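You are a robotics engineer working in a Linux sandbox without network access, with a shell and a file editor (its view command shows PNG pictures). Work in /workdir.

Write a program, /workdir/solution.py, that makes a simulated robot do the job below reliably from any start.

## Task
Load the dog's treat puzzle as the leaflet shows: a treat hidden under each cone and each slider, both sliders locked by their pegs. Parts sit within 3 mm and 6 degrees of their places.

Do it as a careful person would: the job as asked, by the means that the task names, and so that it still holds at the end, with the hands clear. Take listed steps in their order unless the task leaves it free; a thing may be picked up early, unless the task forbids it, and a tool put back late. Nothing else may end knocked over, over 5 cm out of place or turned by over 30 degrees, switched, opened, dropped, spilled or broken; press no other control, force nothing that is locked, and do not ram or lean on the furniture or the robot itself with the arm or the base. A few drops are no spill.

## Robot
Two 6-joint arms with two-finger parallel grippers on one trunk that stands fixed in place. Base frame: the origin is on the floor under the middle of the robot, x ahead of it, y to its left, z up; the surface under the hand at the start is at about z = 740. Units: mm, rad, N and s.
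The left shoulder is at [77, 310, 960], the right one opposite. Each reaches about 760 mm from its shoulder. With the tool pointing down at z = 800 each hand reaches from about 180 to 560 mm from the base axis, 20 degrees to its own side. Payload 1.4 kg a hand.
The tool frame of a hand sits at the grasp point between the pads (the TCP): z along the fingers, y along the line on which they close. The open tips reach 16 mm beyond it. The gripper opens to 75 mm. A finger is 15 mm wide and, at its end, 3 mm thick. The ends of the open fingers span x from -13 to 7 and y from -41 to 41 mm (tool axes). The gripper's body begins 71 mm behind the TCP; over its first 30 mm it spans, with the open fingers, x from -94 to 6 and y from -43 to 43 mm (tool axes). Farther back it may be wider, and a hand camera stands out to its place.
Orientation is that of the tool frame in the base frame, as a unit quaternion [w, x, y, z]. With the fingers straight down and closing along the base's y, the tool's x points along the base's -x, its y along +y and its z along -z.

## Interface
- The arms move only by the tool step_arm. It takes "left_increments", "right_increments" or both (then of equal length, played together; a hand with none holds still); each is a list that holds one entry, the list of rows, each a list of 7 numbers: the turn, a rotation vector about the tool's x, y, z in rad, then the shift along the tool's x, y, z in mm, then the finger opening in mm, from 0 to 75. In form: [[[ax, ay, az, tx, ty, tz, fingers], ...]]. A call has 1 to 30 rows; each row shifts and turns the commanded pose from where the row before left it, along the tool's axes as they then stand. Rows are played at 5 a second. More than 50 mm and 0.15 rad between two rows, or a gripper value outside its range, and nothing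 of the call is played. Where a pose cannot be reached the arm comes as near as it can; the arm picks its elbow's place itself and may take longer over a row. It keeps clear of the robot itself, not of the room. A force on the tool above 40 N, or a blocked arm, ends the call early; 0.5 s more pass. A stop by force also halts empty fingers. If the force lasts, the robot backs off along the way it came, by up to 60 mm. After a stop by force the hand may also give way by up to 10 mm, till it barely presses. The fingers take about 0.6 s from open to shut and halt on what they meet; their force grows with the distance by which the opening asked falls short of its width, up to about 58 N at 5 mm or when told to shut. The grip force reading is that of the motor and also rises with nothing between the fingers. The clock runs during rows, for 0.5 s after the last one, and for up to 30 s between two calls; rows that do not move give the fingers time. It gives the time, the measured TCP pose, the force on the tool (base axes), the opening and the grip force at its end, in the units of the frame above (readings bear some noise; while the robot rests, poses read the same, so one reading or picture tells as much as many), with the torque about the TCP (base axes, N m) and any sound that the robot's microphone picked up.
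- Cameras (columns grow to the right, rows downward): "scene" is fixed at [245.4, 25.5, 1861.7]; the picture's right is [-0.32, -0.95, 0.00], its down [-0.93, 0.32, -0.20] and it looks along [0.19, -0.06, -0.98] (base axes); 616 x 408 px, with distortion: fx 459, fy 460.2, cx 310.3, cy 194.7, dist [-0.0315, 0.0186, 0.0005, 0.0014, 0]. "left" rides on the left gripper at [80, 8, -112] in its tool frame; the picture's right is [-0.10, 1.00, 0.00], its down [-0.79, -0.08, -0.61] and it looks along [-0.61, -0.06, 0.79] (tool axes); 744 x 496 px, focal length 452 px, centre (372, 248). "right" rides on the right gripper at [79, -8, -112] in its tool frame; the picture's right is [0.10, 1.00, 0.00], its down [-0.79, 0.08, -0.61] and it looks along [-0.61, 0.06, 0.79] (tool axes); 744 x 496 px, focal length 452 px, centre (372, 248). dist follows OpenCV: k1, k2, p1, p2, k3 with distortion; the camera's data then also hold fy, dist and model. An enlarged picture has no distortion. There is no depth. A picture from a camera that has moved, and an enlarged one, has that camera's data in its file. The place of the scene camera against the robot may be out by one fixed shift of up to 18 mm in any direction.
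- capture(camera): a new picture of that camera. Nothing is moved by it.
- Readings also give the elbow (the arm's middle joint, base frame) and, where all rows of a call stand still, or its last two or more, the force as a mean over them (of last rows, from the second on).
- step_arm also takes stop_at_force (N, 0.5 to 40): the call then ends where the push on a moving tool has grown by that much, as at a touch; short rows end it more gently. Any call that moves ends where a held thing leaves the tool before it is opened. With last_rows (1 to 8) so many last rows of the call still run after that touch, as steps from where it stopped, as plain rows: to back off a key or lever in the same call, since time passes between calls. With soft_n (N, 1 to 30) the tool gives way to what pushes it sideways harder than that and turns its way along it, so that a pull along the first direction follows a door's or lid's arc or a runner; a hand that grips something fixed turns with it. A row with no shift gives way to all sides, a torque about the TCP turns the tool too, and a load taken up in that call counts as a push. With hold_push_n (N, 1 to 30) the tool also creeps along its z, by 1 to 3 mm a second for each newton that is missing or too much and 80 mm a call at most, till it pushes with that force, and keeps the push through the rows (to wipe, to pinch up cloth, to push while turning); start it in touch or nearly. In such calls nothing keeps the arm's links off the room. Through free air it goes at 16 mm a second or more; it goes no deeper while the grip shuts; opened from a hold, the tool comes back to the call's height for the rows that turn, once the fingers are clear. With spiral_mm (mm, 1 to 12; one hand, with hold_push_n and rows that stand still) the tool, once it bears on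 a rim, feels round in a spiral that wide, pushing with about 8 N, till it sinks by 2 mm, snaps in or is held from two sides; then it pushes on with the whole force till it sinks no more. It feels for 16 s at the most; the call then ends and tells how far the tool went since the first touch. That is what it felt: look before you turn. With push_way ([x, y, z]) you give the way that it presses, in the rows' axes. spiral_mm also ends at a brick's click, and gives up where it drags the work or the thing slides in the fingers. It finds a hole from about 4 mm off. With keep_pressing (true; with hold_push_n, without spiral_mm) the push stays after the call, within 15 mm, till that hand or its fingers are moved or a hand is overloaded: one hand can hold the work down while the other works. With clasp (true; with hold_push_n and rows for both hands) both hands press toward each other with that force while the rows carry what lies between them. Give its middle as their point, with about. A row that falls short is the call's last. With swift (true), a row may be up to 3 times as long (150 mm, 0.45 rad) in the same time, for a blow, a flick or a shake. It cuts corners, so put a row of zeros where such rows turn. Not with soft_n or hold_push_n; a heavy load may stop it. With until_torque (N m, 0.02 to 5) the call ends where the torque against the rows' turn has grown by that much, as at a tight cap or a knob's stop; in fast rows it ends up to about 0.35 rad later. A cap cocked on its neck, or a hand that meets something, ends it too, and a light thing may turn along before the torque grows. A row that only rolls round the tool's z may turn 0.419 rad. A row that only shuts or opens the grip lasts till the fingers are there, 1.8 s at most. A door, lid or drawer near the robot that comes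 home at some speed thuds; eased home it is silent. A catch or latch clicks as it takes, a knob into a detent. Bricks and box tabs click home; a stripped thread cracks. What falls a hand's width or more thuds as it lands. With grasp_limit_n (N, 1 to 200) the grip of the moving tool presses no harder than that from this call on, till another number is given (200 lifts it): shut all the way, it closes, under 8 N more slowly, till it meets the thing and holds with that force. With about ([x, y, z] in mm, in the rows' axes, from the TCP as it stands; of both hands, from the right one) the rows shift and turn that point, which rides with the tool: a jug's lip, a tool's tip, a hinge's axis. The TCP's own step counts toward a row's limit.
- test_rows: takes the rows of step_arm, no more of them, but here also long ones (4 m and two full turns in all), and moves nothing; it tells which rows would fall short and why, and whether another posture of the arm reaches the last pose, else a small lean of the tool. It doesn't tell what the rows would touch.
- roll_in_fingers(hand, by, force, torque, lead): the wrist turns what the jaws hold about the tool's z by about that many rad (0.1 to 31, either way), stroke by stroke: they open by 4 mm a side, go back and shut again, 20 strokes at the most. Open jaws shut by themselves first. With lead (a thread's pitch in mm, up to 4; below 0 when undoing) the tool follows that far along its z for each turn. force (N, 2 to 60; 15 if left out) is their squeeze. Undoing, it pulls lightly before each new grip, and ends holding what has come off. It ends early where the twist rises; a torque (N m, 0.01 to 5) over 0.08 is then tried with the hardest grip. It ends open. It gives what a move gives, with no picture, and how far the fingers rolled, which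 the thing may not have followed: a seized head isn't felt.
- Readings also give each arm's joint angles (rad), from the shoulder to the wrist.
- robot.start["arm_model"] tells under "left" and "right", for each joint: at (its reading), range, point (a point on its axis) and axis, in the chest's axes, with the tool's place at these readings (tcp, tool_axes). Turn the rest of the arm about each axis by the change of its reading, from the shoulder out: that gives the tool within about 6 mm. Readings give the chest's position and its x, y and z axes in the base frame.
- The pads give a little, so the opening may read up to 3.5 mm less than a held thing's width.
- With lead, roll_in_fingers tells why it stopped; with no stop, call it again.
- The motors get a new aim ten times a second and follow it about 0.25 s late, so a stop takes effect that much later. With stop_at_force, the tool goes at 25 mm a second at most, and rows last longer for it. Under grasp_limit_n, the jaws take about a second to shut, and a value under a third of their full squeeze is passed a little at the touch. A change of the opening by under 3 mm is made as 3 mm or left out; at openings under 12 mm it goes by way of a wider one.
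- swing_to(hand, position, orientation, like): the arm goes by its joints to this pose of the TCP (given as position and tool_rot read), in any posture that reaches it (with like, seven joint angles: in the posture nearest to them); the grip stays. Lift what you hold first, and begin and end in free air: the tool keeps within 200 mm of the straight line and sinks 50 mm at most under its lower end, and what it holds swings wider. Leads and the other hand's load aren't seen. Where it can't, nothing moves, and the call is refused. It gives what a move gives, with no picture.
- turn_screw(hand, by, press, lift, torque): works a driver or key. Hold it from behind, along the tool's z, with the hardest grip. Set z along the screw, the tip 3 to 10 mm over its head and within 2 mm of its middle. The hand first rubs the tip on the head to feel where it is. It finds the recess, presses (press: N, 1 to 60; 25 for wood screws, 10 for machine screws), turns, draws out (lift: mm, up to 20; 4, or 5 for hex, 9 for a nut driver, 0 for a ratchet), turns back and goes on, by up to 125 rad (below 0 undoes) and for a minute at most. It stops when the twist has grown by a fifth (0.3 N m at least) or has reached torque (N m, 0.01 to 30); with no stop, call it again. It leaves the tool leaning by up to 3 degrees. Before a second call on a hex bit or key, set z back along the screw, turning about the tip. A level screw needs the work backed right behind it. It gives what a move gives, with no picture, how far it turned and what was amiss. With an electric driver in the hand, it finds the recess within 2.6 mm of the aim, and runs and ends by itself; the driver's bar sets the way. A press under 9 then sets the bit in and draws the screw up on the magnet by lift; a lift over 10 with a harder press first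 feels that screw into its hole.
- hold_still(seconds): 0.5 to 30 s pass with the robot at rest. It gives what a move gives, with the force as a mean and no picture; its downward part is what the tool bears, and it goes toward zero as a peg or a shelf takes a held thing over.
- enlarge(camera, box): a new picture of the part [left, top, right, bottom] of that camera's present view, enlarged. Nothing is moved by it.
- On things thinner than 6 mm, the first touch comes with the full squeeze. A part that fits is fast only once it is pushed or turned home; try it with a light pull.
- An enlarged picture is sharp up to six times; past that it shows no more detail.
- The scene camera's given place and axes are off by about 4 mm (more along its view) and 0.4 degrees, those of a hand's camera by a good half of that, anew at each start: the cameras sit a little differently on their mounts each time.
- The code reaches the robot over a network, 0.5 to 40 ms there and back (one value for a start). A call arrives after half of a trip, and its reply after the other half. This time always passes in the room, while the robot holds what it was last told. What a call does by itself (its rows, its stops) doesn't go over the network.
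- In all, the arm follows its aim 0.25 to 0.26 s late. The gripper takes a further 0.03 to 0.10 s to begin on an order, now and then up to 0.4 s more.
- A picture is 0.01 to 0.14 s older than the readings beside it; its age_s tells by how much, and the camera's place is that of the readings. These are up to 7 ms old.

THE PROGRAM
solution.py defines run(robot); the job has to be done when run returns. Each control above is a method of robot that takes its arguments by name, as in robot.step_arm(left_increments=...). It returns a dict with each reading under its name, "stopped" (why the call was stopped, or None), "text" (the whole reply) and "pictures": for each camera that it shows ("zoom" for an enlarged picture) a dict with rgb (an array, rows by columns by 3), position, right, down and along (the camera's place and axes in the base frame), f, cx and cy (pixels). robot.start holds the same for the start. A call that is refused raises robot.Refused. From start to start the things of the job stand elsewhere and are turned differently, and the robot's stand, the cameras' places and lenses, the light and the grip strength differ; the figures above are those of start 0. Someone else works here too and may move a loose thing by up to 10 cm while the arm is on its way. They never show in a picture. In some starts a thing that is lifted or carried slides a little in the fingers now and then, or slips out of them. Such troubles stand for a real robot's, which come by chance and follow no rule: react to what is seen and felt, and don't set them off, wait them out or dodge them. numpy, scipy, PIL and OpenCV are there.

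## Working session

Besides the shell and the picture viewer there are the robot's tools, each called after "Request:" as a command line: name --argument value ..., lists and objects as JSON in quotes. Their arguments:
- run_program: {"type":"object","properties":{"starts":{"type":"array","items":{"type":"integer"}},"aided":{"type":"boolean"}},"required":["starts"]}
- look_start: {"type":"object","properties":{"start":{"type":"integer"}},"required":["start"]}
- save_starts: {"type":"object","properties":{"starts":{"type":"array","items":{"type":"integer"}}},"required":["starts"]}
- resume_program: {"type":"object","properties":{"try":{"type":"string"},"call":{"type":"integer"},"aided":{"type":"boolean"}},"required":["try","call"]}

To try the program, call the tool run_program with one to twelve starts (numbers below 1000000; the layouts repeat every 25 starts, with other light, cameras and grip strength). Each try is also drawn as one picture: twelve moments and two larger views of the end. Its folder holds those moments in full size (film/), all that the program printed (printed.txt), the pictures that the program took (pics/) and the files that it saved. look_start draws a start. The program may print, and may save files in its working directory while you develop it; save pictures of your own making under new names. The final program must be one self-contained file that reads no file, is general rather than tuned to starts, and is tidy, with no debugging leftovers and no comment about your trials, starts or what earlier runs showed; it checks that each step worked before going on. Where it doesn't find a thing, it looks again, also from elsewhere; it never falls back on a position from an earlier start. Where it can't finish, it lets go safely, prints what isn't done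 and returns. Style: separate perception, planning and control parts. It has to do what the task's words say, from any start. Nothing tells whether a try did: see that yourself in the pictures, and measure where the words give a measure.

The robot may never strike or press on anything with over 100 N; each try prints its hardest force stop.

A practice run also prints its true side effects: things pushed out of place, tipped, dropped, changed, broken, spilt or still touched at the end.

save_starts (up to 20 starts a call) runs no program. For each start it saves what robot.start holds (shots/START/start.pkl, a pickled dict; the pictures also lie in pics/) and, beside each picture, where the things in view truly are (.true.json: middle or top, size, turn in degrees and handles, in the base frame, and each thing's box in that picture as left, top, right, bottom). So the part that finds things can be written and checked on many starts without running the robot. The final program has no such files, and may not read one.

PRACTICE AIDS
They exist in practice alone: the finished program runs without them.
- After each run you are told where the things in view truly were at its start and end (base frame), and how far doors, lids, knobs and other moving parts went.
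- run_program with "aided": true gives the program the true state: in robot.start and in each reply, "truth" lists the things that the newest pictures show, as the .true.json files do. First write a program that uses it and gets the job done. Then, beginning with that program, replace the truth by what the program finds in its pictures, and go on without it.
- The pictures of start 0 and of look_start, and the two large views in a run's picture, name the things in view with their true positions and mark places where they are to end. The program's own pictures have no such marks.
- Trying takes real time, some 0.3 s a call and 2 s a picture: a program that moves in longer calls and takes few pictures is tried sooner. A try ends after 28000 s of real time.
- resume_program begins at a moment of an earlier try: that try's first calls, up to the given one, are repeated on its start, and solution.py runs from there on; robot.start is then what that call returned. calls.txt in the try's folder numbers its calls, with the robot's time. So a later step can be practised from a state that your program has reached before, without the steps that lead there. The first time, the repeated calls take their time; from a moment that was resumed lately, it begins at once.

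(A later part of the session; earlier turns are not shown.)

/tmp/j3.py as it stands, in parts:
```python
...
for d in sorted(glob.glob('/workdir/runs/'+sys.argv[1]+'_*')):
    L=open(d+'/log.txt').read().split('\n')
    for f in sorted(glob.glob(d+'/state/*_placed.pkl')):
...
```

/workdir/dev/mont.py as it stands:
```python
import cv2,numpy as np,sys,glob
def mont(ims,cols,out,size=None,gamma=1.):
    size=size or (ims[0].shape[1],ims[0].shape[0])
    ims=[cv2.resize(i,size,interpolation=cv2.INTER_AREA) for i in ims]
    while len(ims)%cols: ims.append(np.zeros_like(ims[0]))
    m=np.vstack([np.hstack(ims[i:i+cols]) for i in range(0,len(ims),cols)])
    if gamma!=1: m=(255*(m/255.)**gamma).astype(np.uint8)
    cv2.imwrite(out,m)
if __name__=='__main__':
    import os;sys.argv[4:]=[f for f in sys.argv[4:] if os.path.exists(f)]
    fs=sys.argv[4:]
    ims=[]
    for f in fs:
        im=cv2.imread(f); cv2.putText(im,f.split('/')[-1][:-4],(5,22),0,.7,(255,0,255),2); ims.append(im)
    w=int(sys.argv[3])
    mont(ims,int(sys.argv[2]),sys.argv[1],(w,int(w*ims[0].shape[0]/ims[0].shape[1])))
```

```bash
cd /workdir/dev; python3 /tmp/j3.py 041 | awk 'NR<=1 || NR%3==0 || NR>48'; grep -c STROKING /workdir/runs/041_*/log.txt | tr '\n' ' ' | sed 's#/workdir/runs/041_##g; s#/log.txt##g'; sed -n 259,272p /workdir/runs/041_start85/log.txt | cut -c1-170; cd /workdir/runs/041_start85/d; ls | grep -E "^02(4[5-9]|5)"; python3 /workdir/dev/mont.py /tmp/m.png 3 520 0249_treat.jpg 0271_treat.jpg 0198_treat.jpg
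```

```text
start fwd side | z tip tilt w dt | dlag | slider jump
 [79.  -0.   0.1 18.1 23.1 29.4 31.4  2.   0.3  0.3  2.1  0.   0.1]
 [82.   0.1  0.2 18.6 23.8 25.8 31.5  2.   1.7  0.3  0.4  0.   0.2]
 [77.   0.  -0.3 20.3 25.9 13.3 31.3  2.  -0.1  0.1 -0.3  1.   0.3]
 [75.   0.3 -0.1 18.6 23.9 15.8 31.7  2.   0.7  0.6 -0.1  0.   0.3]
 [85.   0.4  0.1 16.8 23.3 20.2 31.   2.   0.4  0.1  0.6  0.   0.4]
 [83.  -0.3  0.4 18.1 24.2  7.7 31.8  1.  -0.6 -0.2 -0.6  0.   0.5]
 [81.   0.6  0.  18.6 23.9 16.2 31.2  2.   0.1 -0.8  0.1  0.   0.6]
 [82.  -0.6 -0.1 18.1 23.8 29.  31.2  1.   0.4  0.  -0.1  0.   0.6]
 [77.   0.8 -0.1 17.3 22.7 13.2 31.6  2.   0.3 -0.4  1.   0.   0.8]
 [79.   0.8  0.2 19.5 23.7  9.7 31.7  2.   0.4 -0.2  0.1  0.   0.8]
 [79.   0.9  0.1 18.5 23.4  8.2 31.4  2.   1.8  1.2  0.3  1.   0.9]
 [79.  -0.9  0.3 17.9 23.6 17.6 32.   2.  -0.3 -0.   0.4  1.   1. ]
 [75.   0.6 -0.8 19.6 24.2 30.4 31.7  1.  -0.1  1.2  0.1  1.   1. ]
 [80.   0.7  0.9 19.1 23.3 11.9 31.8  1.  -0.1 -1.4  1.2  0.   1.1]
 [86.  -0.7  0.9 19.9 26.4 22.8 31.6  2.  -1.3  0.9 -1.4  0.   1.2]
 [83.   1.4  0.2 18.1 23.3 18.  29.   2.   2.2 -1.  -0.2  0.   1.4]
 [85.   1.5 -0.1 18.1 23.6 41.2 31.7  2.  -0.2 -1.4  0.9  1.   1.5]
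 [85.   1.5 -0.  18.3 22.7 33.6 31.4  2.  -1.   1.2 -0.1  0.   1.5]
 [78.  -1.4 -0.7 18.2 24.2 24.2 29.   2.  -1.1 -0.8 -1.1  0.   1.5]
 [80.  -1.6 -0.2 17.1 24.2 19.1 31.5  2.  -0.  -0.7  0.6  0.   1.7]
 [76.   1.   1.4 18.  23.  11.8 31.3  2.   1.4  0.8  1.7  0.   1.7]
 [86.  -0.7  1.8 18.7 24.3 36.1 31.3  2.  -0.  -0.  -0.5  0.   1.9]
 [81.   1.9  0.6 18.4 23.8 13.4 31.7  2.   0.4 -1.6  1.9  0.   1.9]
 [78.   1.6  1.3 19.6 24.2 11.9 31.9  2.   0.1  0.5 -0.1  0.   2.1]
 [84.  -2.3 -0.5 18.2 24.1  3.3 31.7  2.   1.6 -0.5  0.3  1.   2.4]
 [77.   2.3  2.6 19.4 24.9 17.7 31.9  3.  -0.1  0.2 -0.4  0.   3.4]
 [78.  -3.8 -1.3 18.7 24.7 25.2 31.7  2.   0.3  1.   0.2  1.   4. ]]
start75:0 start76:0 start77:1 start78:1 start79:0 start80:0 start81:0 start82:0 start83:0 start84:0 start85:0 start86:0 [240] TRANSFER ('left', 'treat', array([608.19, 314.33, 740.  ]), 'tilt', 52, 'treat under slider 1', np.float64(5.39))
[240] PICK
[241]   step l n=26 t=340  F=[-0.5  0.   0.6] w=48.3 g=0.1 lag [-2.64 -0.2   1.1 ] q [  2.  33. 120. -29.   2.   4.]
[242]  slide [0.19 3.11 0.64] 0.88
[243]  fit treat 149/174 [ 0.32 -0.05 -0.   -1.36 -0.37  0.91] at [607.02 317.07 741.55]
[244]   step l n=8 t=342  F=[-0.8 -0.1  0.4] w=48.3 g=0.1 lag [0.74 0.27 0.3 ] q [  2.  40. 115. -31.   3.   5.]
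[245]  fit treat 148/174 [-0.03  0.06  0.01 -0.02  2.37  0.09] at [607.   319.44 741.65]
[246]   step l n=7 t=345  F=[-1.1 -0.3  1.2] w=48.3 g=0.0 lag [ 0.52 -0.19  1.08] q [  3.  44. 111. -31.   3.   5.]
[247]  fit treat 141/174 [ 0.09  0.04  0.   -0.15  0.58 -0.05] at [606.85 320.02 741.6 ]
[248]   step l n=4 t=346  F=[-0.6 -0.6  0.5] w=48.3 g=0.0 lag [0.54 0.15 0.13] q [  3.  44. 111. -31.   3.   5.]
[249]  fit treat 143/174 [ 0.09 -0.03 -0.01  0.09  0.17  0.35] at [606.94 320.19 741.96]
[250]   step l n=3 t=351 {'grasp_limit_n': 3} F=[-0.3  0.4 -0.6] w=0.0 g=3.5 lag [ 1.94 -0.05  0.93] q [  3.  44. 111. -31.   3.   5.]
[251]   step l n=3 t=352  F=[ 0.4  0.5 -0.4] w=48.0 g=0.0 lag [ 0.14  0.15 -0.47] q [  3.  44. 111. -31.   3.   5.]
[251] SETBACK the treat is not in the fingers
0245_part.pkl
0245_treat.jpg
0247_part.pkl
0247_treat.jpg
0249_part.pkl
0249_treat.jpg
0257_scene.jpg
0257_scene.pkl
```

View /tmp/m.png

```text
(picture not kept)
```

```bash
cd /workdir/runs/041_start82; n=$(grep -n "SETBACK" log.txt | head -1 | cut -d: -f1); echo $n; head -$((n+12)) log.txt | tail -34 | grep -v "seated scene" | cut -c1-220
```

```text
61
[50]   step r n=3 t=78 {'grasp_limit_n': 3} F=[0.2 0.5 0.2] w=25.2 g=20.4 lag [-0.59  0.94 -0.23] q [-20.  33. 115.  22.  -3. -23.]
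[51]   step r n=7 t=80  F=[ 0.4 -0.5 -1.1] w=26.0 g=6.5 lag [-0.84  1.04 -1.33] q [-20.  29. 114.  26.  -3. -22.]
[52]  fit treat 107/129 [-0.16 -0.02  0.12  0.01  0.08  0.16] at [ 377.31 -424.14  764.6 ]
[52]   held [ 0.43  0.08 22.33] ax [-0.18  0.   -0.98] on board [ 53.17 232.61  24.6 ] axis [-0.39 -0.77] yaw -168.9
[52] PLACE
[53]   step r n=19 t=84  F=[-1.7 -0.1  0.1] w=26.0 g=6.8 lag [-0.59  0.6  -0.58] q [ 10.  26. 103.  43.  -8. -51.]
[54]  refind board 460/471 [ 0.16  0.07  0.04 -0.29  1.18  0.15]
[55]  fit treat 109/130 [-0.19 -0.18  0.03  0.02 -0.03 -0.02] at [ 416.82 -245.42  824.41]
[55]   held [ 0.44  0.04 22.35] ax [-0.18  0.01 -0.98] on board [48.37 50.48 84.3 ] axis [ 0.23 -0.45] yaw -109.9
[55] ALIGN
[56]   step r n=12 t=88  F=[-0.4 -0.6  1.3] w=26.0 g=6.5 lag [-0.74 -0.59 -0.04] q [ 10.  31. 107.  35.  -8. -51.]
[57]  fit board 313/323 [-0.04  0.03 -0.15 -0.04 -1.44 -0.52]
[58]  fit treat 108/128 [ 0.    0.12  0.43 -0.07 -0.14  0.17] at [ 416.28 -245.76  780.24]
[58]   held [ 0.57  0.03 22.16] ax [-0.18  0.01 -0.98] on board [48.87 49.76 40.59] axis [-0.35 -0.4 ] yaw -109.2
[58] ALIGN
[59]   step r n=8 t=90  F=[-0.3 -0.2  0.4] w=26.0 g=7.1 lag [-0.03  0.47  0.07] q [ 10.  34. 108.  30.  -8. -51.]
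[60]  fit board 229/236 [-0.01 -0.03 -0.12 -0.24 -0.2   0.16]
[61]  fit treat 87/114 [ 0.36 -0.25  0.03  0.1   0.22 -0.16] at [ 417.11 -245.51  758.08]
[61]   held [ 0.36  0.06 22.36] ax [-0.17  0.01 -0.99] on board [47.76 49.24 18.3 ] axis [0.16 0.23] yaw -109.6
[61] RELEASE
[62]   TEXT stops so far: 1, the hardest at 40 N / stopped in row 1 (right hand): the force on the tool passed its limit at 40 N (the readings are from after the stop); the commanded pose is now the measured one
[62] SETBACK the right arm's move ended early (stopped in row 1 (right hand): the force on the tool passed its limit at 40 N (the readings are from after the stop); the commanded pose is now the measured one)
[63]   TEXT stops so far: 1, the hardest at 40 N
[63]   step r n=8 t=94  F=[ 1.2  0.3 -0.5] w=30.9 g=0.1 lag [-0.17 -0.66 -0.63] q [ 10.  29. 106.  36.  -8. -51.]
[64]   TEXT stops so far: 1, the hardest at 40 N
[64]   step r n=26 t=99  F=[ 1.7 -0.1 -0.4] w=30.9 g=0.1 lag [-1.22  1.27 -0.43] q [-33.   7. 131.  30.   5.  25.]
[72] SURVEY board [ 473.92 -206.26] 168.9 [('t', 518, -476), ('t', 343, 53), ('t', 412, 24), ('t', 431, 210), ('s', 604, -462), ('s', 613, -21), ('p', 550, -376), ('p', 650, 127), ('c', 662, -556), ('c', 487, -27), ('c',
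[72]   TRUTH board [481.0, -206.0, 756.0] 169.0 treat [46.5 48.8 14. ] t0
[72] PLACE
[73]   TEXT stops so far: 1, the hardest at 40 N
[73]   step r n=21 t=108  F=[-1.1 -0.6  0.2] w=30.9 g=0.1 lag [ 1.38 -0.22  0.6 ] q [ 24.  27. 101.  48.   9.  73.]
[74]  refind board 350/394 [ 0.14  0.07  0.05 -1.15  1.16  0.42]
[75]  fit treat 0/159 [0. 0. 0. 0. 0. 0.] at [ 391.67 -139.05  825.57]
```

```bash
cd /workdir/runs; for s in 81 84 86 80; do echo == $s; grep -B5 -A7 -m1 "SETBACK" 041_start$s/log.txt | grep -v "seated scene\|TRUTH\|  step" | cut -c1-250; done; echo; grep -A40 -m1 "no loose treat" 041_start81/log.txt | grep "SURVEY\|LOOK\|EXAM\|TRANSF\|SETB" | cut -c1-260 | head; grep -B14 -m1 "no loose treat" 041_start81/log.txt | grep "SURVEY\|LOOK\|EXAM\|TRANSF\|SETB\|fit" | cut -c1-260
```

```text
== 81
[189]  fit treat 147/171 [ 0.55  0.36 -0.01 -1.2   0.25  5.94] at [203.85  76.41 744.79]
[191]  fit treat 153/172 [ 0.28  0.06 -0.02 -1.48  0.52  0.34] at [202.37  76.93 745.12]
[193]  fit treat 52/172 [-0.05 -0.1  -0.02  0.03  0.2   0.12] at [202.39  77.13 745.24]
[193] SETBACK the treat is not where it should be
[204] SURVEY board [ 440.35 -151.18] 155.1 [('t', 208, 75), ('s', 610, -368), ('s', 621, 69), ('p', 510, -358), ('p', 619, 235), ('c', 607, -469), ('c', 474, 78), ('c', 468, 188)] placed t[ 0.1 -0.6] t[-0.5  0.6] t[-1.8 -1.3] t[-1.2 -0.3]
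== 84
[46]  slide [-0.55 -2.19 -1.56] 0.92
[47]  fit treat 149/174 [-0.33  0.08  0.01 -0.1   0.12  0.77] at [ 428.78 -313.39  739.2 ]
[49]  fit treat 11/166 [-0.01  0.03 -0.   -0.37  0.05 -0.43] at [ 428.41 -313.35  738.78]
[49] SETBACK the treat is not where it should be
[57] SURVEY board [ 494.1  -110.63] 5.8 [('t', 334, -331), ('t', 365, -263), ('t', 291, 170), ('t', 443, 135), ('t', 491, 68), ('s', 555, -321), ('s', 615, 68), ('p', 496, -265), ('p', 605, 247), ('c', 574, -437), ('c', 531, 170), ('c', 508, 272)] pl
[57] TRANSFER ('right', 'treat', array([290.98, 169.54, 740.  ]), 'tilt', 20, 'treat under cone 1', np.float64(0.26))
[57] PICK
== 86
[197] TRANSFER ('right', 'treat', array([383.71, 133.01, 740.  ]), 'tilt', 25, 'treat under cone 1', np.float64(0.4))
[197] PICK
[200]  slide [22.99 -3.94 20.07] 0.06
[200] SETBACK the treat is not where it should be
[211] SURVEY board [ 459.92 -162.4 ] -179.9 [('t', 454, 160), ('s', 635, -316), ('s', 551, 68), ('p', 534, -309), ('p', 644, 125), ('c', 436, -590), ('c', 468, 49), ('c', 490, 205)] placed t[-0.5  0.8] t[-0.5 -0.7] t[-0.2 -1. ] t[-1.4 -0.1]
== 80
[601] TRANSFER ('right', 'cone', array([ 612.8 , -464.29,  740.  ]), 'tilt', 35, 'cone 1', np.float64(0.38))
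[601] PICK
[603]  slide [ 4.81 -4.81 19.03] 0.56
[604]  fit cone 38/215 [-0.11 -0.11  0.01 -1.11 -1.16  0.35] at [ 616.5  -470.27  759.38]
[604] SETBACK the cone is not where it should be

[206] SETBACK no loose treat is to be seen
[215] SURVEY board [ 440.34 -151.18] 155.1 [('t', 208, 75), ('s', 610, -368), ('s', 621, 69), ('p', 510, -358), ('p', 619, 235), ('c', 607, -469), ('c', 474, 78), ('c', 468, 188)] placed t[ 0.1 -0.6] t[-0.5  0.6] t[-1.8 -1.3] t[-1.2 -0.3]
[219] EXAMINED right treat [207.77  78.07 746.  ] axis [0. 0. 1.] True
[219] TRANSFER ('left', 'treat', array([207.77,  78.07, 740.  ]), 'tilt', -20, None, np.float64(2.0))
[246] SURVEY board [ 440.35 -151.18] 155.1 [('t', 364, 58), ('s', 610, -368), ('s', 621, 69), ('p', 510, -358), ('p', 619, 235), ('c', 607, -469), ('c', 474, 78), ('c', 468, 188)] placed t[ 0.1 -0.6] t[-0.5  0.6] t[-1.8 -1.3] t[-1.2 -0.3]
[191]  fit treat 153/172 [ 0.28  0.06 -0.02 -1.48  0.52  0.34] at [202.37  76.93 745.12]
[193]  fit treat 52/172 [-0.05 -0.1  -0.02  0.03  0.2   0.12] at [202.39  77.13 745.24]
[193] SETBACK the treat is not where it should be
[204] SURVEY board [ 440.35 -151.18] 155.1 [('t', 208, 75), ('s', 610, -368), ('s', 621, 69), ('p', 510, -358), ('p', 619, 235), ('c', 607, -469), ('c', 474, 78), ('c', 468, 188)] placed t[ 0.1 -0.6] t[-0.5  0.6] t[-1.8 -1.3] t[-1.2 -0.3]
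[206] EXAMINED left treat [207.61  75.02 746.  ] axis [0. 0. 1.] False
[206] SETBACK no loose treat is to be seen
```

```bash
cd /workdir/dev; wc -l src/*.py; cat src/00_head.py src/10_geometry.py src/20_models.py src/40_planning.py
```

```text
    34 src/00_head.py
   101 src/10_geometry.py
   321 src/20_models.py
   410 src/30_perception.py
   166 src/32_scene.py
    63 src/35_calibration.py
   489 src/40_planning.py
   128 src/50_arm.py
   354 src/60_skills.py
   206 src/70_job.py
  2272 total
"""Loads the treat puzzle in the leaflet's order: treats, sliders, pegs, cones.

The file has five parts: geometry, models, perception, planning and control.
Lengths are in mm, angles in rad, and poses are 4 x 4 matrices.
"""
import copy
import itertools
from collections import Counter
from contextlib import suppress
from dataclasses import dataclass
from functools import partial

import cv2
import numpy as np
from scipy.ndimage import binary_fill_holes
from scipy.optimize import least_squares, linear_sum_assignment
from scipy.spatial import ConvexHull
from scipy.spatial.transform import Rotation

TABLE = 740.0
TABLE_NEAR, TABLE_FAR, TABLE_HALF_WIDTH = 130.0, 840.0, 590.0
SIDE = {"left": 1, "right": -1}
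X, Y, Z = 0, 1, 2
UP = np.array([0.0, 0.0, 1.0])


class Setback(Exception):
    """A step did not go as planned; the scene has to be looked at again."""


class Slip(Setback):
    """The held part has shifted in the fingers, and its new pose is known."""


# ---------------------------------------------------------------- geometry

def turned(axis, angle):
    angle = np.asarray(angle, float)
    i, j = (axis + 1) % 3, (axis + 2) % 3
    pose = np.zeros(angle.shape + (4, 4))
    pose[..., axis, axis] = pose[..., 3, 3] = 1
    pose[..., i, i] = pose[..., j, j] = np.cos(angle)
    pose[..., j, i], pose[..., i, j] = np.sin(angle), -np.sin(angle)
    return pose


def moved(x, y, z):
    shift = np.stack(np.broadcast_arrays(x, y, z), -1)
    pose = np.tile(np.eye(4), shift.shape[:-1] + (1, 1))
    pose[..., :3, 3] = shift
    return pose


def raised(pose, height):
    return moved(0, 0, height) @ pose


def nudged(pose, change):
    """The pose turned about its own origin and shifted, both in world axes."""
    result = pose.copy()
    result[:3, :3] = Rotation.from_rotvec(change[:3]).as_matrix() @ pose[:3, :3]
    result[:3, 3] += change[3:]
    return result


def change_between(start, goal):
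    turn = Rotation.from_matrix(goal[:3, :3] @ start[:3, :3].T).as_rotvec()
    return np.concatenate([turn, goal[:3, 3] - start[:3, 3]])


def straight(start, goal, count=12):
    change = change_between(start, goal)
    return np.array([nudged(start, change * share) for share in np.linspace(0, 1, count)])


def apply(pose, points):
    return np.asarray(points, float) @ np.swapaxes(pose[..., :3, :3], -1, -2) + pose[..., None, :3, 3]


def inverse(pose):
    return np.linalg.inv(pose)


def length(vectors):
    return np.linalg.norm(vectors, axis=-1)


def unit(vectors):
    return vectors / (length(vectors)[..., None] + 1e-12)


def wrapped(angle, period=2 * np.pi):
    return (angle + period / 2) % period - period / 2


def heading(pose):
    return np.arctan2(pose[..., 1, 0] - pose[..., 0, 1], pose[..., 0, 0] + pose[..., 1, 1])


def bearing(tool):
    """The level direction in which a tool faces, square to its closing line."""
    return np.arctan2(-tool[..., 0, 1], tool[..., 1, 1])


def tool_tilt(tool):
    return np.arctan2(-tool[..., 2, 0], -tool[..., 2, 2])


def lean(pose):
    return np.arccos(np.clip(pose[..., 2, 2], -1, 1))


def on_table(x, y, yaw):
    return moved(x, y, TABLE) @ turned(Z, yaw)


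def pointing(yaw, tilt):
    """Tool orientation with a level closing line and the fingers tilted from straight down towards yaw."""
    return turned(Z, yaw) @ turned(Y, np.pi - np.asarray(tilt))


def circle(radius, height, count):
    angle = np.arange(count) * 2 * np.pi / count
    return np.stack([radius * np.cos(angle), radius * np.sin(angle), np.full(count, height)], 1)


def along(start, end, spacing):
    count = max(1, round(length(np.subtract(end, start)) / spacing))
    return np.asarray(start) + np.outer((np.arange(count) + 0.5) / count, np.subtract(end, start))


def grid(*axes):
    return np.array(list(itertools.product(*axes)), float)


# ---------------------------------------------------------------- models: the robot

UPPER_ARM, FOREARM, ELBOW_KINK = 264.0, np.hypot(60, 245), np.arctan2(60, 245)
JOINT_LOW = np.array([-2.5, -1.5, ELBOW_KINK, -1.53, -1.53, -2.06])
JOINT_HIGH = np.array([2.5, 2.0, 3.0, 1.53, 1.53, 2.06])
TIP = 16.0
WIDE_OPEN = 75.0
CAMERA = moved(80, 0, -112) @ turned(Y, -0.657)


def shoulder(hand):
    return np.array([60.0, 300.0 * SIDE[hand], 960.0])


def link_poses(hand, q):
    """Poses of the shoulder, the elbow, the wrist and the tool."""
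    q = np.moveaxis(q, -1, 0)
    upper = moved(*shoulder(hand)) @ turned(Z, q[0]) @ moved(20, 0, 0) @ turned(Y, q[1])
    elbow = upper @ moved(0, 0, UPPER_ARM) @ turned(Y, q[2])
    wrist = elbow @ moved(-60, 0, 245) @ turned(Y, q[3])
    tool = wrist @ moved(0, 0, 74) @ turned(X, q[4]) @ turned(Z, q[5]) @ moved(44, 0, 166.3)
    return upper, elbow, wrist, tool


def tool_pose(hand, q):
    return link_poses(hand, q)[-1]


def joint_angles(hand, tool):
    """Inverse kinematics; a pose beyond reach comes out with a straight elbow."""
    wrist = (tool @ moved(-44, 0, -166.3))[..., :3, 3] - shoulder(hand)
    swing = np.arctan2(wrist[..., 1], wrist[..., 0])
    rest = turned(Z, -swing) @ tool
    pitch = np.arctan2(rest[..., 0, 2], rest[..., 2, 2]) % (2 * np.pi)
    out = length(wrist[..., :2]) - 20 - 74 * np.sin(pitch)
    up = wrist[..., 2] - 74 * np.cos(pitch)
    bend = np.arccos(np.clip((out ** 2 + up ** 2 - UPPER_ARM ** 2 - FOREARM ** 2) / (2 * UPPER_ARM * FOREARM), -1, 1))
    lift = np.arctan2(out, up) - np.arctan2(FOREARM * np.sin(bend), UPPER_ARM + FOREARM * np.cos(bend))
    elbow = bend + ELBOW_KINK
    return np.stack([swing, lift, elbow, pitch - lift - elbow, -np.arcsin(np.clip(rest[..., 1, 2], -1, 1)),
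                     np.arctan2(rest[..., 1, 0], rest[..., 1, 1])], -1)


def finger_corners(opening, side, depth):
    """Corners of one finger's cross-section at this depth behind its tip, in the tool frame."""
    thickness = np.interp(depth, (0, 16, 71), (3, 5, 22))
    return grid([-6.5 - 0.9 * depth, 5.5 + 0.03 * depth], side * (opening / 2 + np.array([0, thickness])), [TIP - depth])


def finger_points(opening, depths):
    sections = [finger_corners(opening, side, depth) for side in (1, -1) for depth in depths]
    return np.vstack(sections + [(section[:2] + section[2:]) / 2 for section in sections])


def body_points(hand, opening):
    """Points on the fingers' roots, the gripper's body and the camera, in the tool frame."""
    body = grid([-94, -45, 8], [-45, -15, 15, 45], [-58, -100])
    camera = grid([0], np.array([-11, 11]) + 8 * SIDE[hand], [0])
    outline = [(101.5, 0, -123), (89, 0, -107), (73, 0, -120), (50, 0, -116), (25, 0, -116)]
    motor = grid([-75, -13], [-25, 25], [-140, -190, -240])
    return np.vstack([finger_points(opening, (27, 40, 55, 71)), body, motor] + [camera + spot for spot in outline])


def in_sight(points):
    """Which of these points, given in the tool frame, the hand's camera sees past the open fingers."""
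    up, side, ahead = np.moveaxis(apply(inverse(CAMERA), points), -1, 0)
    past_fingers = (up > 0.12 * ahead) | (np.abs(side) < 0.2 * ahead) & (up > -0.3 * ahead)
    return (np.abs(side) < 0.75 * ahead) & (up < 0.5 * ahead) & past_fingers


def arm_pieces(hand, q):
    """Convex pieces that hold the whole arm, with a margin."""
    upper, elbow, wrist, tool = link_poses(hand, q)
    ball = 62 * unit(grid(*[(-1, 0, 1)] * 3))
    joints = [upper[:3, 3], elbow[:3, 3], apply(elbow, [(-60, 0, 0)])[0], wrist[:3, 3], apply(tool, [(-44, 0, -150)])[0]]
    gripper = apply(tool, np.vstack([body_points(hand, WIDE_OPEN), tip_points(WIDE_OPEN)]))
    return [np.vstack([a + ball, b + ball]) for a, b in zip(joints, joints[1:])] + [np.vstack(gripper[:, None] + ball / 5)]


def by_faces(pose):
    """Whether a part, given in the tool frame, has its axis along the closing line."""
    return abs(pose[1, 2]) > 0.7


def between_fingers(shape, pose):
    """A part's pose in the tool frame once the pads have closed on it: square to them and midway between them."""
    axis = pose[:3, 2]
    squared = unit(axis * ((0, 1, 0) if by_faces(pose) else (1, 0, 1)))
    centred = nudged(pose @ shape.middle, [*np.cross(axis, squared), 0, 0, 0])
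    centred[1, 3] = 0
    return centred @ inverse(shape.middle)


def tip_points(opening):
    return finger_points(opening, (0, 4, 8, 12, 17))


# ---------------------------------------------------------------- models: the puzzle

class Round:
    """A solid of revolution, given by its (radius, height) profile from the bottom up."""

    def __init__(self, *profile):
        self.radius, self.height = np.array(profile, float).T
        self.steps = [(a, b) for a, b in zip(profile, profile[1:]) if b[1] > a[1]]
        self.pieces = [np.vstack([circle(*a, 24), circle(*b, 24)]) for a, b in self.steps]

    def distance(self, points):
        """Roughly how far the points lie outside; below zero inside."""
        out, up = length(points[..., :2]), points[..., 2]
        return np.min([np.maximum(out - np.interp(up, (z0, z1), (r0, r1)), np.maximum(z0 - up, up - z1))
                       for (r0, z0), (r1, z1) in self.steps], 0)

    def edges(self, eye):
        rings = [circle(r, z, 48) for r, z in zip(self.radius, self.height)]
        points, ways = rings, [np.cross(UP, ring) for ring in rings]
        for (r0, z0), (r1, z1) in self.steps:
            cosine = (r0 + (r1 - r0) / (z1 - z0) * (eye[2] - z0)) / (length(eye[:2]) + 1e-9)
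            if abs(cosine) < 1 and z1 - z0 > 3:
                for angle in np.arctan2(eye[1], eye[0]) + np.array([-1, 1]) * np.arccos(cosine):
                    start, end = apply(turned(Z, angle), [(r0, 0, z0), (r1, 0, z1)])
                    points.append(along(start, end, 2))
                    ways.append(np.tile(end - start, (len(points[-1]), 1)))
        return np.vstack(points), unit(np.vstack(ways))


class Block:
    """A convex solid, given by its corners and by the pairs of points between which its edges run."""

    def __init__(self, corners, lines=(), spacing=2.0):
        self.pieces = [np.asarray(corners, float)]
        self.faces = np.unique(ConvexHull(corners).equations.round(5), axis=0)
        samples = [(point, end - start) for start, end in lines for point in along(start, end, spacing)]
        self.points, self.ways = np.reshape(samples, (-1, 2, 3)).swapaxes(0, 1)

    def distance(self, points):
        return np.max(points @ self.faces[:, :3].T + self.faces[:, 3], -1)

    def edges(self, eye):
        return self.points, unit(self.ways)


def plate(half_length, half_width, clip, thickness):
    outline = [(half_length, half_width - clip), (half_length - clip, half_width)]
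    outline += [(-x, y) for x, y in outline[::-1]]
    outline += [(x, -y) for x, y in outline[::-1]]
    layers = [np.array([(x, y, z) for x, y in outline]) for z in (0, thickness)]
    return Block(np.vstack(layers), [line for layer in layers for line in zip(layer, np.roll(layer, 1, 0))])


class Shape:
    """A part made of solids, with its origin in the middle of its foot.

    Each of its `holds` is a width and how far above the foot the fingertips have to stay; the first is the usual one.
    Let go at a lean of up to `safe_lean` it falls back on its foot; `fallen` lists how it can lie otherwise.
    """

    def __init__(self, name, solids, holds, safe_lean, fallen):
        self.name, self.solids, self.holds = name, solids, holds
        self.width, self.tip_height = holds[0]
        self.safe_lean, self.fallen = safe_lean, np.array(fallen)
        self.pieces = [piece for solid in solids for piece in solid.pieces]
        self.corners = np.vstack(self.pieces)
        self.height = self.corners[:, 2].max()
        self.radius = length(self.corners[:, :2]).max()
        self.middle = moved(0, 0, self.height / 2)

    def grounded(self, poses, level=0.0):
        """These poses moved up or down until the part touches the level."""
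        return raised(poses, level - apply(poses, self.corners)[..., 2].min(-1))

    def toppled(self, leans, count):
        """Poses on the level z = 0 with each of these leans, turned to so many headings."""
        headings = turned(Z, np.arange(count) * 2 * np.pi / count)
        return self.grounded((headings[:, None] @ leans).reshape(-1, 4, 4) @ inverse(self.middle))

    def distance(self, points):
        return np.min([solid.distance(points) for solid in self.solids], 0)

    def edges(self, eye):
        """Points and directions of the edges that show from the eye."""
        points, ways = (np.vstack(column) for column in zip(*(solid.edges(eye) for solid in self.solids)))
        rays = points[:, None] + unit(eye - points)[:, None] * np.geomspace(0.5, 60, 16)[:, None]
        shown = self.distance(rays).min(1) > -0.02
        return points[shown], ways[shown]


TREAT = Shape("treat", [Round((12.4, 0), (13.9, 2), (13.9, 10), (12.4, 12), (5.5, 12))],
              holds=[(28, 5.7)], safe_lean=0.8, fallen=[turned(Y, np.pi / 2)])
SLIDER = Shape("slider", [plate(27.9, 21.7, 3, 6), Round((11, 6), (11, 30), (8, 33))],
               holds=[(22, 16.5), (56, -1.0), (43.5, -1.0)], safe_lean=0.75, fallen=[turned(Y, 2.184), turned(X, 1.99)])
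PEG = Shape("peg", [Round((9, 0), (11, 2), (11, 30), (13.95, 33), (13.95, 47), (10, 51))],
            holds=[(28, 30.0)], safe_lean=0.09, fallen=[turned(Y, 1.476)])
CONE = Shape("cone", [Round((22, 0), (23.9, 2), (23.9, 16), (13, 28), (13, 44), (9, 48))],
             holds=[(26, 29.5), (48, 4.0)], safe_lean=0.55, fallen=[turned(Y, 1.942), turned(Y, np.pi / 2)])
SHAPES = (TREAT, SLIDER, PEG, CONE)


def squeeze(shape, opening):
    """The stretch, in the tool frame, of a part that is held at this opening: only treats give."""
    return np.diag([1, np.interp(opening, (23.5, 27.7), (0.907, 1)) if shape is TREAT else 1, 1, 1])


@dataclass(eq=False)
class Thing:
    shape: Shape
    pose: np.ndarray

    @property
    def middle(self):
        return (self.pose @ self.shape.middle)[:3, 3]

    @property
    def upright(self):
        return lean(self.pose) < 0.1

    @property
    def on_board(self):
        return apply(self.pose, self.shape.corners)[:, 2].min() > TABLE + 6


class Board:
    """The puzzle board: x runs along its channels, and z = 0 is its underside."""
    HALF_LENGTH, HALF_WIDTH, TOP, LIP, SEAT, FLOOR = 160.0, 100.0, 33.0, 29.0, 22.0, 8.3
    CHANNEL_Y, CHANNEL_END, LIP_END, ENTRY_HALF, LIP_HALF = 50.0, 19.8, 100.1, 22.68, 17.62
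    WELL_X, WELL_RADIUS, PEG_X, PEG_RADIUS = 48.0, 17.25, 90.0, 11.34
    POCKET_X, POCKET_Y, POCKET_RADIUS = 95.0, -50.0, 24.25

    def __init__(self):
        self.outline = np.array([(x * self.HALF_LENGTH, y * self.HALF_WIDTH, self.TOP)
                                 for x, y in ((1, 1), (-1, 1), (-1, -1), (1, -1))])
        self.block = Block(np.vstack([self.outline, self.outline * (1, 1, 0)]))
< truncated lines 380-726 >
...)
                ways += [transfer(hand, picks[thing][hand] + over_spins(shape, stop[hand]) + onward,
                                  spot=spot @ turned(Z, AZIMUTHS[step])) for hand in SIDE]
            options[thing, slot] = min(ways, key=lambda way: way.cost)
        costs = np.array([[min(options[thing, slot].cost, 100) for slot in slots] for thing in things])
        best = cheapest(options[things[i], slots[j]] for i, j in zip(*linear_sum_assignment(costs)))
        if best is None:
            raise Setback(f"the place of a {shape.name} is out of reach")
        return best

    def last_resort(self, shape, things):
        """For parts that no usual grip gets at: a transfer that retrieves one, or else clears a neighbour away."""
        transfers = (self.retrieval(thing, self.free_spots(3, thing)) for thing in things)
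        clearings = (self.retrieval(other, [spot for spot in self.free_spots(8)
                                            if length(spot[:3, 3] - thing.middle) > ELBOW_ROOM][:3])
                     for thing in things for other in self.world.neighbours(thing))
        transfer = next(filter(None, itertools.chain(transfers, clearings)), None)
        if transfer is None:
            raise Setback(f"no {shape.name} is within reach" if things else f"no loose {shape.name} is to be seen")
        return transfer

    def retrieval(self, thing, spots):
        """A transfer that stands a fallen or outlying part up at one of these spots, or else lays it there; or None.

        If no square grip will do, the fingers close askew and so turn the part between them.
        """
        for skews in ((0,), (-0.2, 0.2), (-0.4, 0.4)):
            best = cheapest(way for skew, hold in itertools.product(skews, thing.shape.holds)
                            for way in self._retrievals(thing, spots, skew, *hold))
            if best:
                return best
        return self.tipping(thing, spots) if thing.shape is TREAT else None

    def tipping(self, thing, spots):
        """A transfer that takes a treat that stands on edge by its faces and lets it fall flat at a spot; or None."""
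        turn, flip, short = grid(AZIMUTHS, (-np.pi / 2, np.pi / 2), (3, 5, 7)).T
        grips = TREAT.middle @ turned(Z, turn) @ turned(X, flip) @ moved(0, 0, -TIP - short)
        return cheapest(cheapest_grip(thing, grips, TREAT.height, hand,
                                      self.pick_costs(hand, thing, grips, TREAT.height) + short / 5, spot=spot)
                        for hand in SIDE for spot in spots[:1])

    def _retrievals(self, thing, spots, skew, width, tip_height):
        shape, grips = thing.shape, all_grips(thing.shape, width, tip_height)
        skewed = grips @ turned(Z, skew) @ moved(0, 0, -11 * abs(skew))
        room = shape.distance(apply(skewed, finger_points(pick_opening(thing, width), range(0, 72, 4)))).min(-1)
        picks = {hand: self.pick_costs(hand, thing, skewed, width) + np.where(room > 1, width != shape.width, np.inf)
                 for hand in SIDE}
        if not np.isfinite(list(picks.values())).any():
            return
        transfer, leans = partial(cheapest_grip, thing, skewed, width), np.abs(ALL_TILTS[:, None] - ALL_TILTS)
        for spot in spots:
            uprights = {hand: self.effort(hand, spot @ grips, width + RELEASE_SLACK, thing) for hand in SIDE}
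            stand = {hand: np.min(costs.min(1) + np.where(leans < shape.safe_lean, 4 * leans ** 2, np.inf), 1)[:, None]
                     for hand, costs in uprights.items()}
            yield from (transfer(hand, picks[hand] + stand[hand], spot=spot) for hand in SIDE)
            for lying in [] if thing.upright else spot @ shape.toppled(shape.fallen, 8):
                there = {hand: self.pick_costs(hand, Thing(shape, lying), grips, width) for hand in SIDE}
                onward = 2 * DETOUR_COST + min((there[hand] + stand[hand]).min() for hand in SIDE)
                yield from (transfer(hand, picks[hand] + over_spins(shape, there[hand]) + onward, spot=lying) for hand in SIDE)

    def landing(self, hand, held, opening, spot):
        """The cost and the tool pose of letting a held part go so that it comes to rest at the spot."""
        shape, upright = held.shape, lean(spot) < 0.1
        turns = AZIMUTHS if upright else spins(shape)
        leans = np.array([-1.08, 1.08]) if by_faces(held.pose) else np.linspace(-1, 1, 11) * shape.safe_lean * upright
        tools = (spot @ turned(Z, turns) @ inverse(held.pose))[:, None] @ turned(X if by_faces(held.pose) else Y, leans)
        tools = shape.grounded(tools @ held.pose, TABLE) @ inverse(held.pose)
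        costs = self.effort(hand, tools, opening) + 4 * leans ** 2
        costs += (shape is SLIDER) * 3 * np.abs(np.sin(turns))[:, None]
        return costs.min(), tools[np.unravel_index(costs.argmin(), costs.shape)]

    def doubtful(self, thing):
        """Whether a thing needs a close look before it is reached for."""
        troubled = any(length(pose[:2, 3] - thing.middle[:2]) < 70 for _, pose in self.mishaps)
        return not thing.upright or thing.on_board or troubled

    def stroking(self, slot):
        """A hand, and its pose about the point of touch, for stroking a treat across its well, best not forwards."""
        touches = pointing(AZIMUTHS, np.radians([[17], [24], [31], [38], [45]])) @ moved(-5.5, 0, -TIP)
        start = moved(*slot.home[:3, 3] + TREAT.height * UP)
        ends = [moved(*unit(self.world.offset(slot)) * mm, 0) @ start @ touches for mm in (9, -4)]
        lift = np.maximum(*(finger_lift(end, 0, 1.2) for end in ends))
        forwards = np.maximum(0.2 - touches[..., :2, 2] @ unit(self.world.offset(slot)) / length(touches[..., :2, 2]), 0)
        costs = np.array([0.4 * lift + 1.2 * forwards ** 2 + self.effort(hand, self.world.board @ start @ touches, 0, slot, True)
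                          for hand in SIDE])
        return self._best_hand(costs, touches, slot)

    def sliding(self, slot):
        """A hand and a grip for sliding home a slider that is already in its channel."""
        grips, places = grips_at(SLIDER.tip_height), (self.world.placed[slot], slot.home)
        tools = [self.world.board @ moved(*place[:3, 3]) @ grips for place in places]
        costs = np.max([[self.effort(hand, tool, SLIDER.width + 14, slot, True) for hand in SIDE] for tool in tools], 0)
        return self._best_hand(costs, grips, slot)

    @staticmethod
    def _best_hand(costs, tools, slot):
        hand, *index = np.unravel_index(costs.argmin(), costs.shape)
        if not np.isfinite(costs.min()):
            raise Setback(f"the {slot.name} is out of reach")
        return list(SIDE)[hand], tools[tuple(index)]

    def best_spin(self, costs, shape):
        if not np.isfinite(costs.min()):
            raise Setback(f"the {shape.name} cannot be put there as it is held")
        return turned(Z, spins(shape)[costs.argmin()])

    def folded(self, hand, swings):
        """Tool poses with the arm drawn in and the hand well above the table, swung so far to the arm's own side."""
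        return self.calibration.true_pose(hand, FOLDED + np.outer(SIDE[hand] * np.radians(swings), np.eye(6)[0]))

    def route(self, hand, start, goals, points):
        """Joint readings that lead clear of everything to the first goal that allows it, if need be with the arm drawn in."""
        for goal in goals:
            path = self.arch(hand, start, goal, points)
            if path is not None:
                return path
        hubs = self.folded(hand, range(-45, 76, 15))
        for goal in goals[:3]:
            for hub in hubs[np.argsort(sum(length((hubs - end)[:, :2, 3]) for end in (start, goal)))]:
                legs = self.arch(hand, start, hub, points), self.arch(hand, hub, goal, points)
                if all(leg is not None for leg in legs):
                    return np.vstack(legs)
        raise Setback(f"there is no clear way for the {hand} hand")

    def arch(self, hand, start, goal, points):
        """Joint readings from one tool pose up, across and down to another, clear of everything; or None."""
        to_joints = partial(self.calibration.read_joints, hand)
        ends = np.minimum(self.calibration.room(hand, to_joints(np.array([start, goal]))).min(0), EASY_ROOM)
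        widest, path = -np.inf, None
        for lift, swing in itertools.product((0, 20, 40, 65, 95, 130), (False, True)):
            height = min(start[2, 3], goal[2, 3]) + lift
            tops = [raised(pose, max(height - pose[2, 3], 0)) for pose in (start, goal)]
            across = np.linspace(*to_joints(np.array(tops)), 30) if swing else to_joints(straight(*tops, 30))
            room = self.calibration.room(hand, across)
            poses = self.calibration.true_pose(hand, across)
            reach = length(poses[:, :2, 3] - shoulder(hand)[:2])
            if (np.all(room > np.minimum(EASY_ROOM / 2, ends) - 0.1 * np.maximum(ends, 0.1))
                    and reach.min() > min(reach[0], reach[-1], 260) - 15):
                gaps = self.world.clearance(apply(poses, points))
                if gaps.min() > max(widest + 2, min(4, *gaps[[0, -1]] - 1) if lift > 60 else 4):
                    widest = gaps.min()
                    path = np.vstack([to_joints(straight(start, tops[0])), across, to_joints(straight(tops[1], goal))])
                if widest > 18:
                    break
        return path

    def onward(self, hand, held, opening):
        """The best slot or, failing that, spot on the table for a part that is in the fingers and is free at this opening."""
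        shape, grips = held.shape, turned(Z, spins(held.shape)) @ inverse(held.pose)
        slots = self.world.vacant(shape) if opening < shape.width + RELEASE_SLACK + 5 else []
        transfer = partial(Transfer, hand=hand, thing=held, grip=None, width=None)
        ways = [transfer(self.slot_costs(hand, slot, grips).min(), slot=slot) for slot in slots]
        ways += [transfer(DETOUR_COST + 1 + self.landing(hand, held, opening, spot)[0], spot=spot) for spot in self.free_spots(8)]
        best = cheapest(ways)
        if best is None:
            raise Setback(f"the {shape.name} cannot be put anywhere as it is held")
        return best

    def out_of_the_way(self, hand, tools, eye):
        """Those of these tool poses that are safe, first the ones in which the arm hides least from the eye."""
        *_, elbow, wrist, tool = link_poses(hand, self.calibration.true_joints(hand, tools))
        body = apply(tools, body_points(hand, WIDE_OPEN))
        forearm = np.linspace(elbow[:, :3, 3], wrist[:, :3, 3], 12, axis=1)
        points = np.concatenate([forearm, body[:, ::3]], 1)
        shadows = eye + (points - eye) * ((TABLE - eye[2]) / (points[..., 2:] - eye[2]))
        hiding = 1.0 * over_table(self.world.table, shadows, 30)
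        if self.world.board is not None:
            hiding += 3 * (length(shadows - self.world.board[:3, 3]) < 230)
        costs = hiding.mean(1) + 0.1 * self.strain(hand, tools) + np.where(self.world.clearance(body) > 30, 0, np.inf)
        return tools[np.argsort(costs)][:np.isfinite(costs).sum()]

    def parking_poses(self, hand, eye):
        return self.out_of_the_way(hand, self.folded(hand, range(0, 91, 15)), eye)

    def waiting_poses(self, hand, tool, eye):
        """Poses low over bare table, for a hand that holds a part and keeps it leaning as it does."""
        x, y, yaw = grid(range(280, 470, 60), SIDE[hand] * np.arange(140, 500, 60), AZIMUTHS[::3]).T
        tools = moved(x, y, TABLE + 95) @ turned(Z, yaw) @ moved(*-tool[:3, 3]) @ tool
        below = np.column_stack([x, y, np.full(len(x), TABLE)])
        usable = over_table(self.world.table, below, 110) & (self.world.clearance(below[:, None]) > 35)
        return self.out_of_the_way(hand, tools[usable], eye)

    def lookouts(self, hand):
        """Tool poses well above the table that the hand reaches easily, and where its camera then is."""
        swing, reach, height, yaw, tilt = grid(np.arange(-1.2, 1.3, 0.24), range(260, 560, 58), (125, 160),
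                                               (-0.5, 0, 0.5), np.arange(0, 1.1, 0.25)).T
        tools = moved(*shoulder(hand)[:2], TABLE) @ turned(Z, swing) @ moved(reach, 0, height) @ pointing(yaw, tilt)
        tools = tools[(tools[:, 0, 3] > 280) & (np.abs(tools[:, 1, 3] + 90) < 430)]
        tools = tools[(self.effort(hand, tools, WIDE_OPEN) < 1.0) & (self.strain(hand, tools) < 0.3)]
        return tools, (tools @ CAMERA)[:, :3, 3]

    def plain_views(self, hand):
        """Tool poses in which the hand's camera sees the open fingertips against the bare table."""
        tools, eyes = self.lookouts(hand)
        rays = apply(tools, grid((-2, 13), (-46, -30, 30, 46), [TIP])) - eyes[:, None]
        behind = np.concatenate([eyes[:, None] + rays * (TABLE + z - eyes[:, None, 2:]) / rays[..., 2:] for z in (5, 30)], 1)
        merit = np.minimum(self.world.clearance(behind), 40) * over_table(self.world.table, behind, 90).all(1)
        return varied(tools, merit * (1 - self.effort(hand, tools, WIDE_OPEN) / 4), 4)

    def board_views(self, hand):
        """Tool poses from which the hand's camera sees much of the board."""
        tools, eyes = self.lookouts(hand)
        share = in_sight(apply(inverse(tools), apply(self.world.board, BOARD.points[::8]))).mean(1)
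        rays = eyes - apply(self.world.board, [BOARD.TOP * UP])
        return varied(tools, share * unit(rays)[:, 2] / np.maximum(length(rays), 300), 6)

    def close_look(self, thing):
        """A hand and a tool pose from which its camera has a near, steep and free view of a thing."""
        options = []
        for hand in SIDE:
            tools, eyes = self.lookouts(hand)
            shown = in_sight(apply(inverse(tools), thing.middle + circle(45, 0, 8))).mean(1)
            hindered = self.blindness(tools, thing.middle, thing, not thing.on_board) + self.effort(hand, tools, WIDE_OPEN)
            merit = shown ** 3 * unit(eyes - thing.middle)[:, 2] / length(eyes - thing.middle) / (1 + hindered)
            options.append((merit.max(), hand, tools[merit.argmax()]))
        return max(options, key=lambda option: option[0])[1:]

    def search_views(self, count):
        """Hands and tool poses that look over the table between them, first where the scene camera cannot."""
        options, seen, spots = [], [], self.world.spots
        for hand in SIDE:
            tools, eyes = self.lookouts(hand)
            options += [(hand, tool) for tool in tools]
            seen.append(in_sight(apply(inverse(tools), spots)) & (unit(eyes[:, None] - spots)[..., 2] > 0.6))
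        seen = np.vstack(seen)
        worth = np.where(self.world.hidden, 5.0, 1.0) * (self.world.clearance(spots[:, None]) > 5)
        for _ in range(count):
            best = np.argmax(seen @ worth)
            worth[seen[best]] /= 8
            yield options[best]
```

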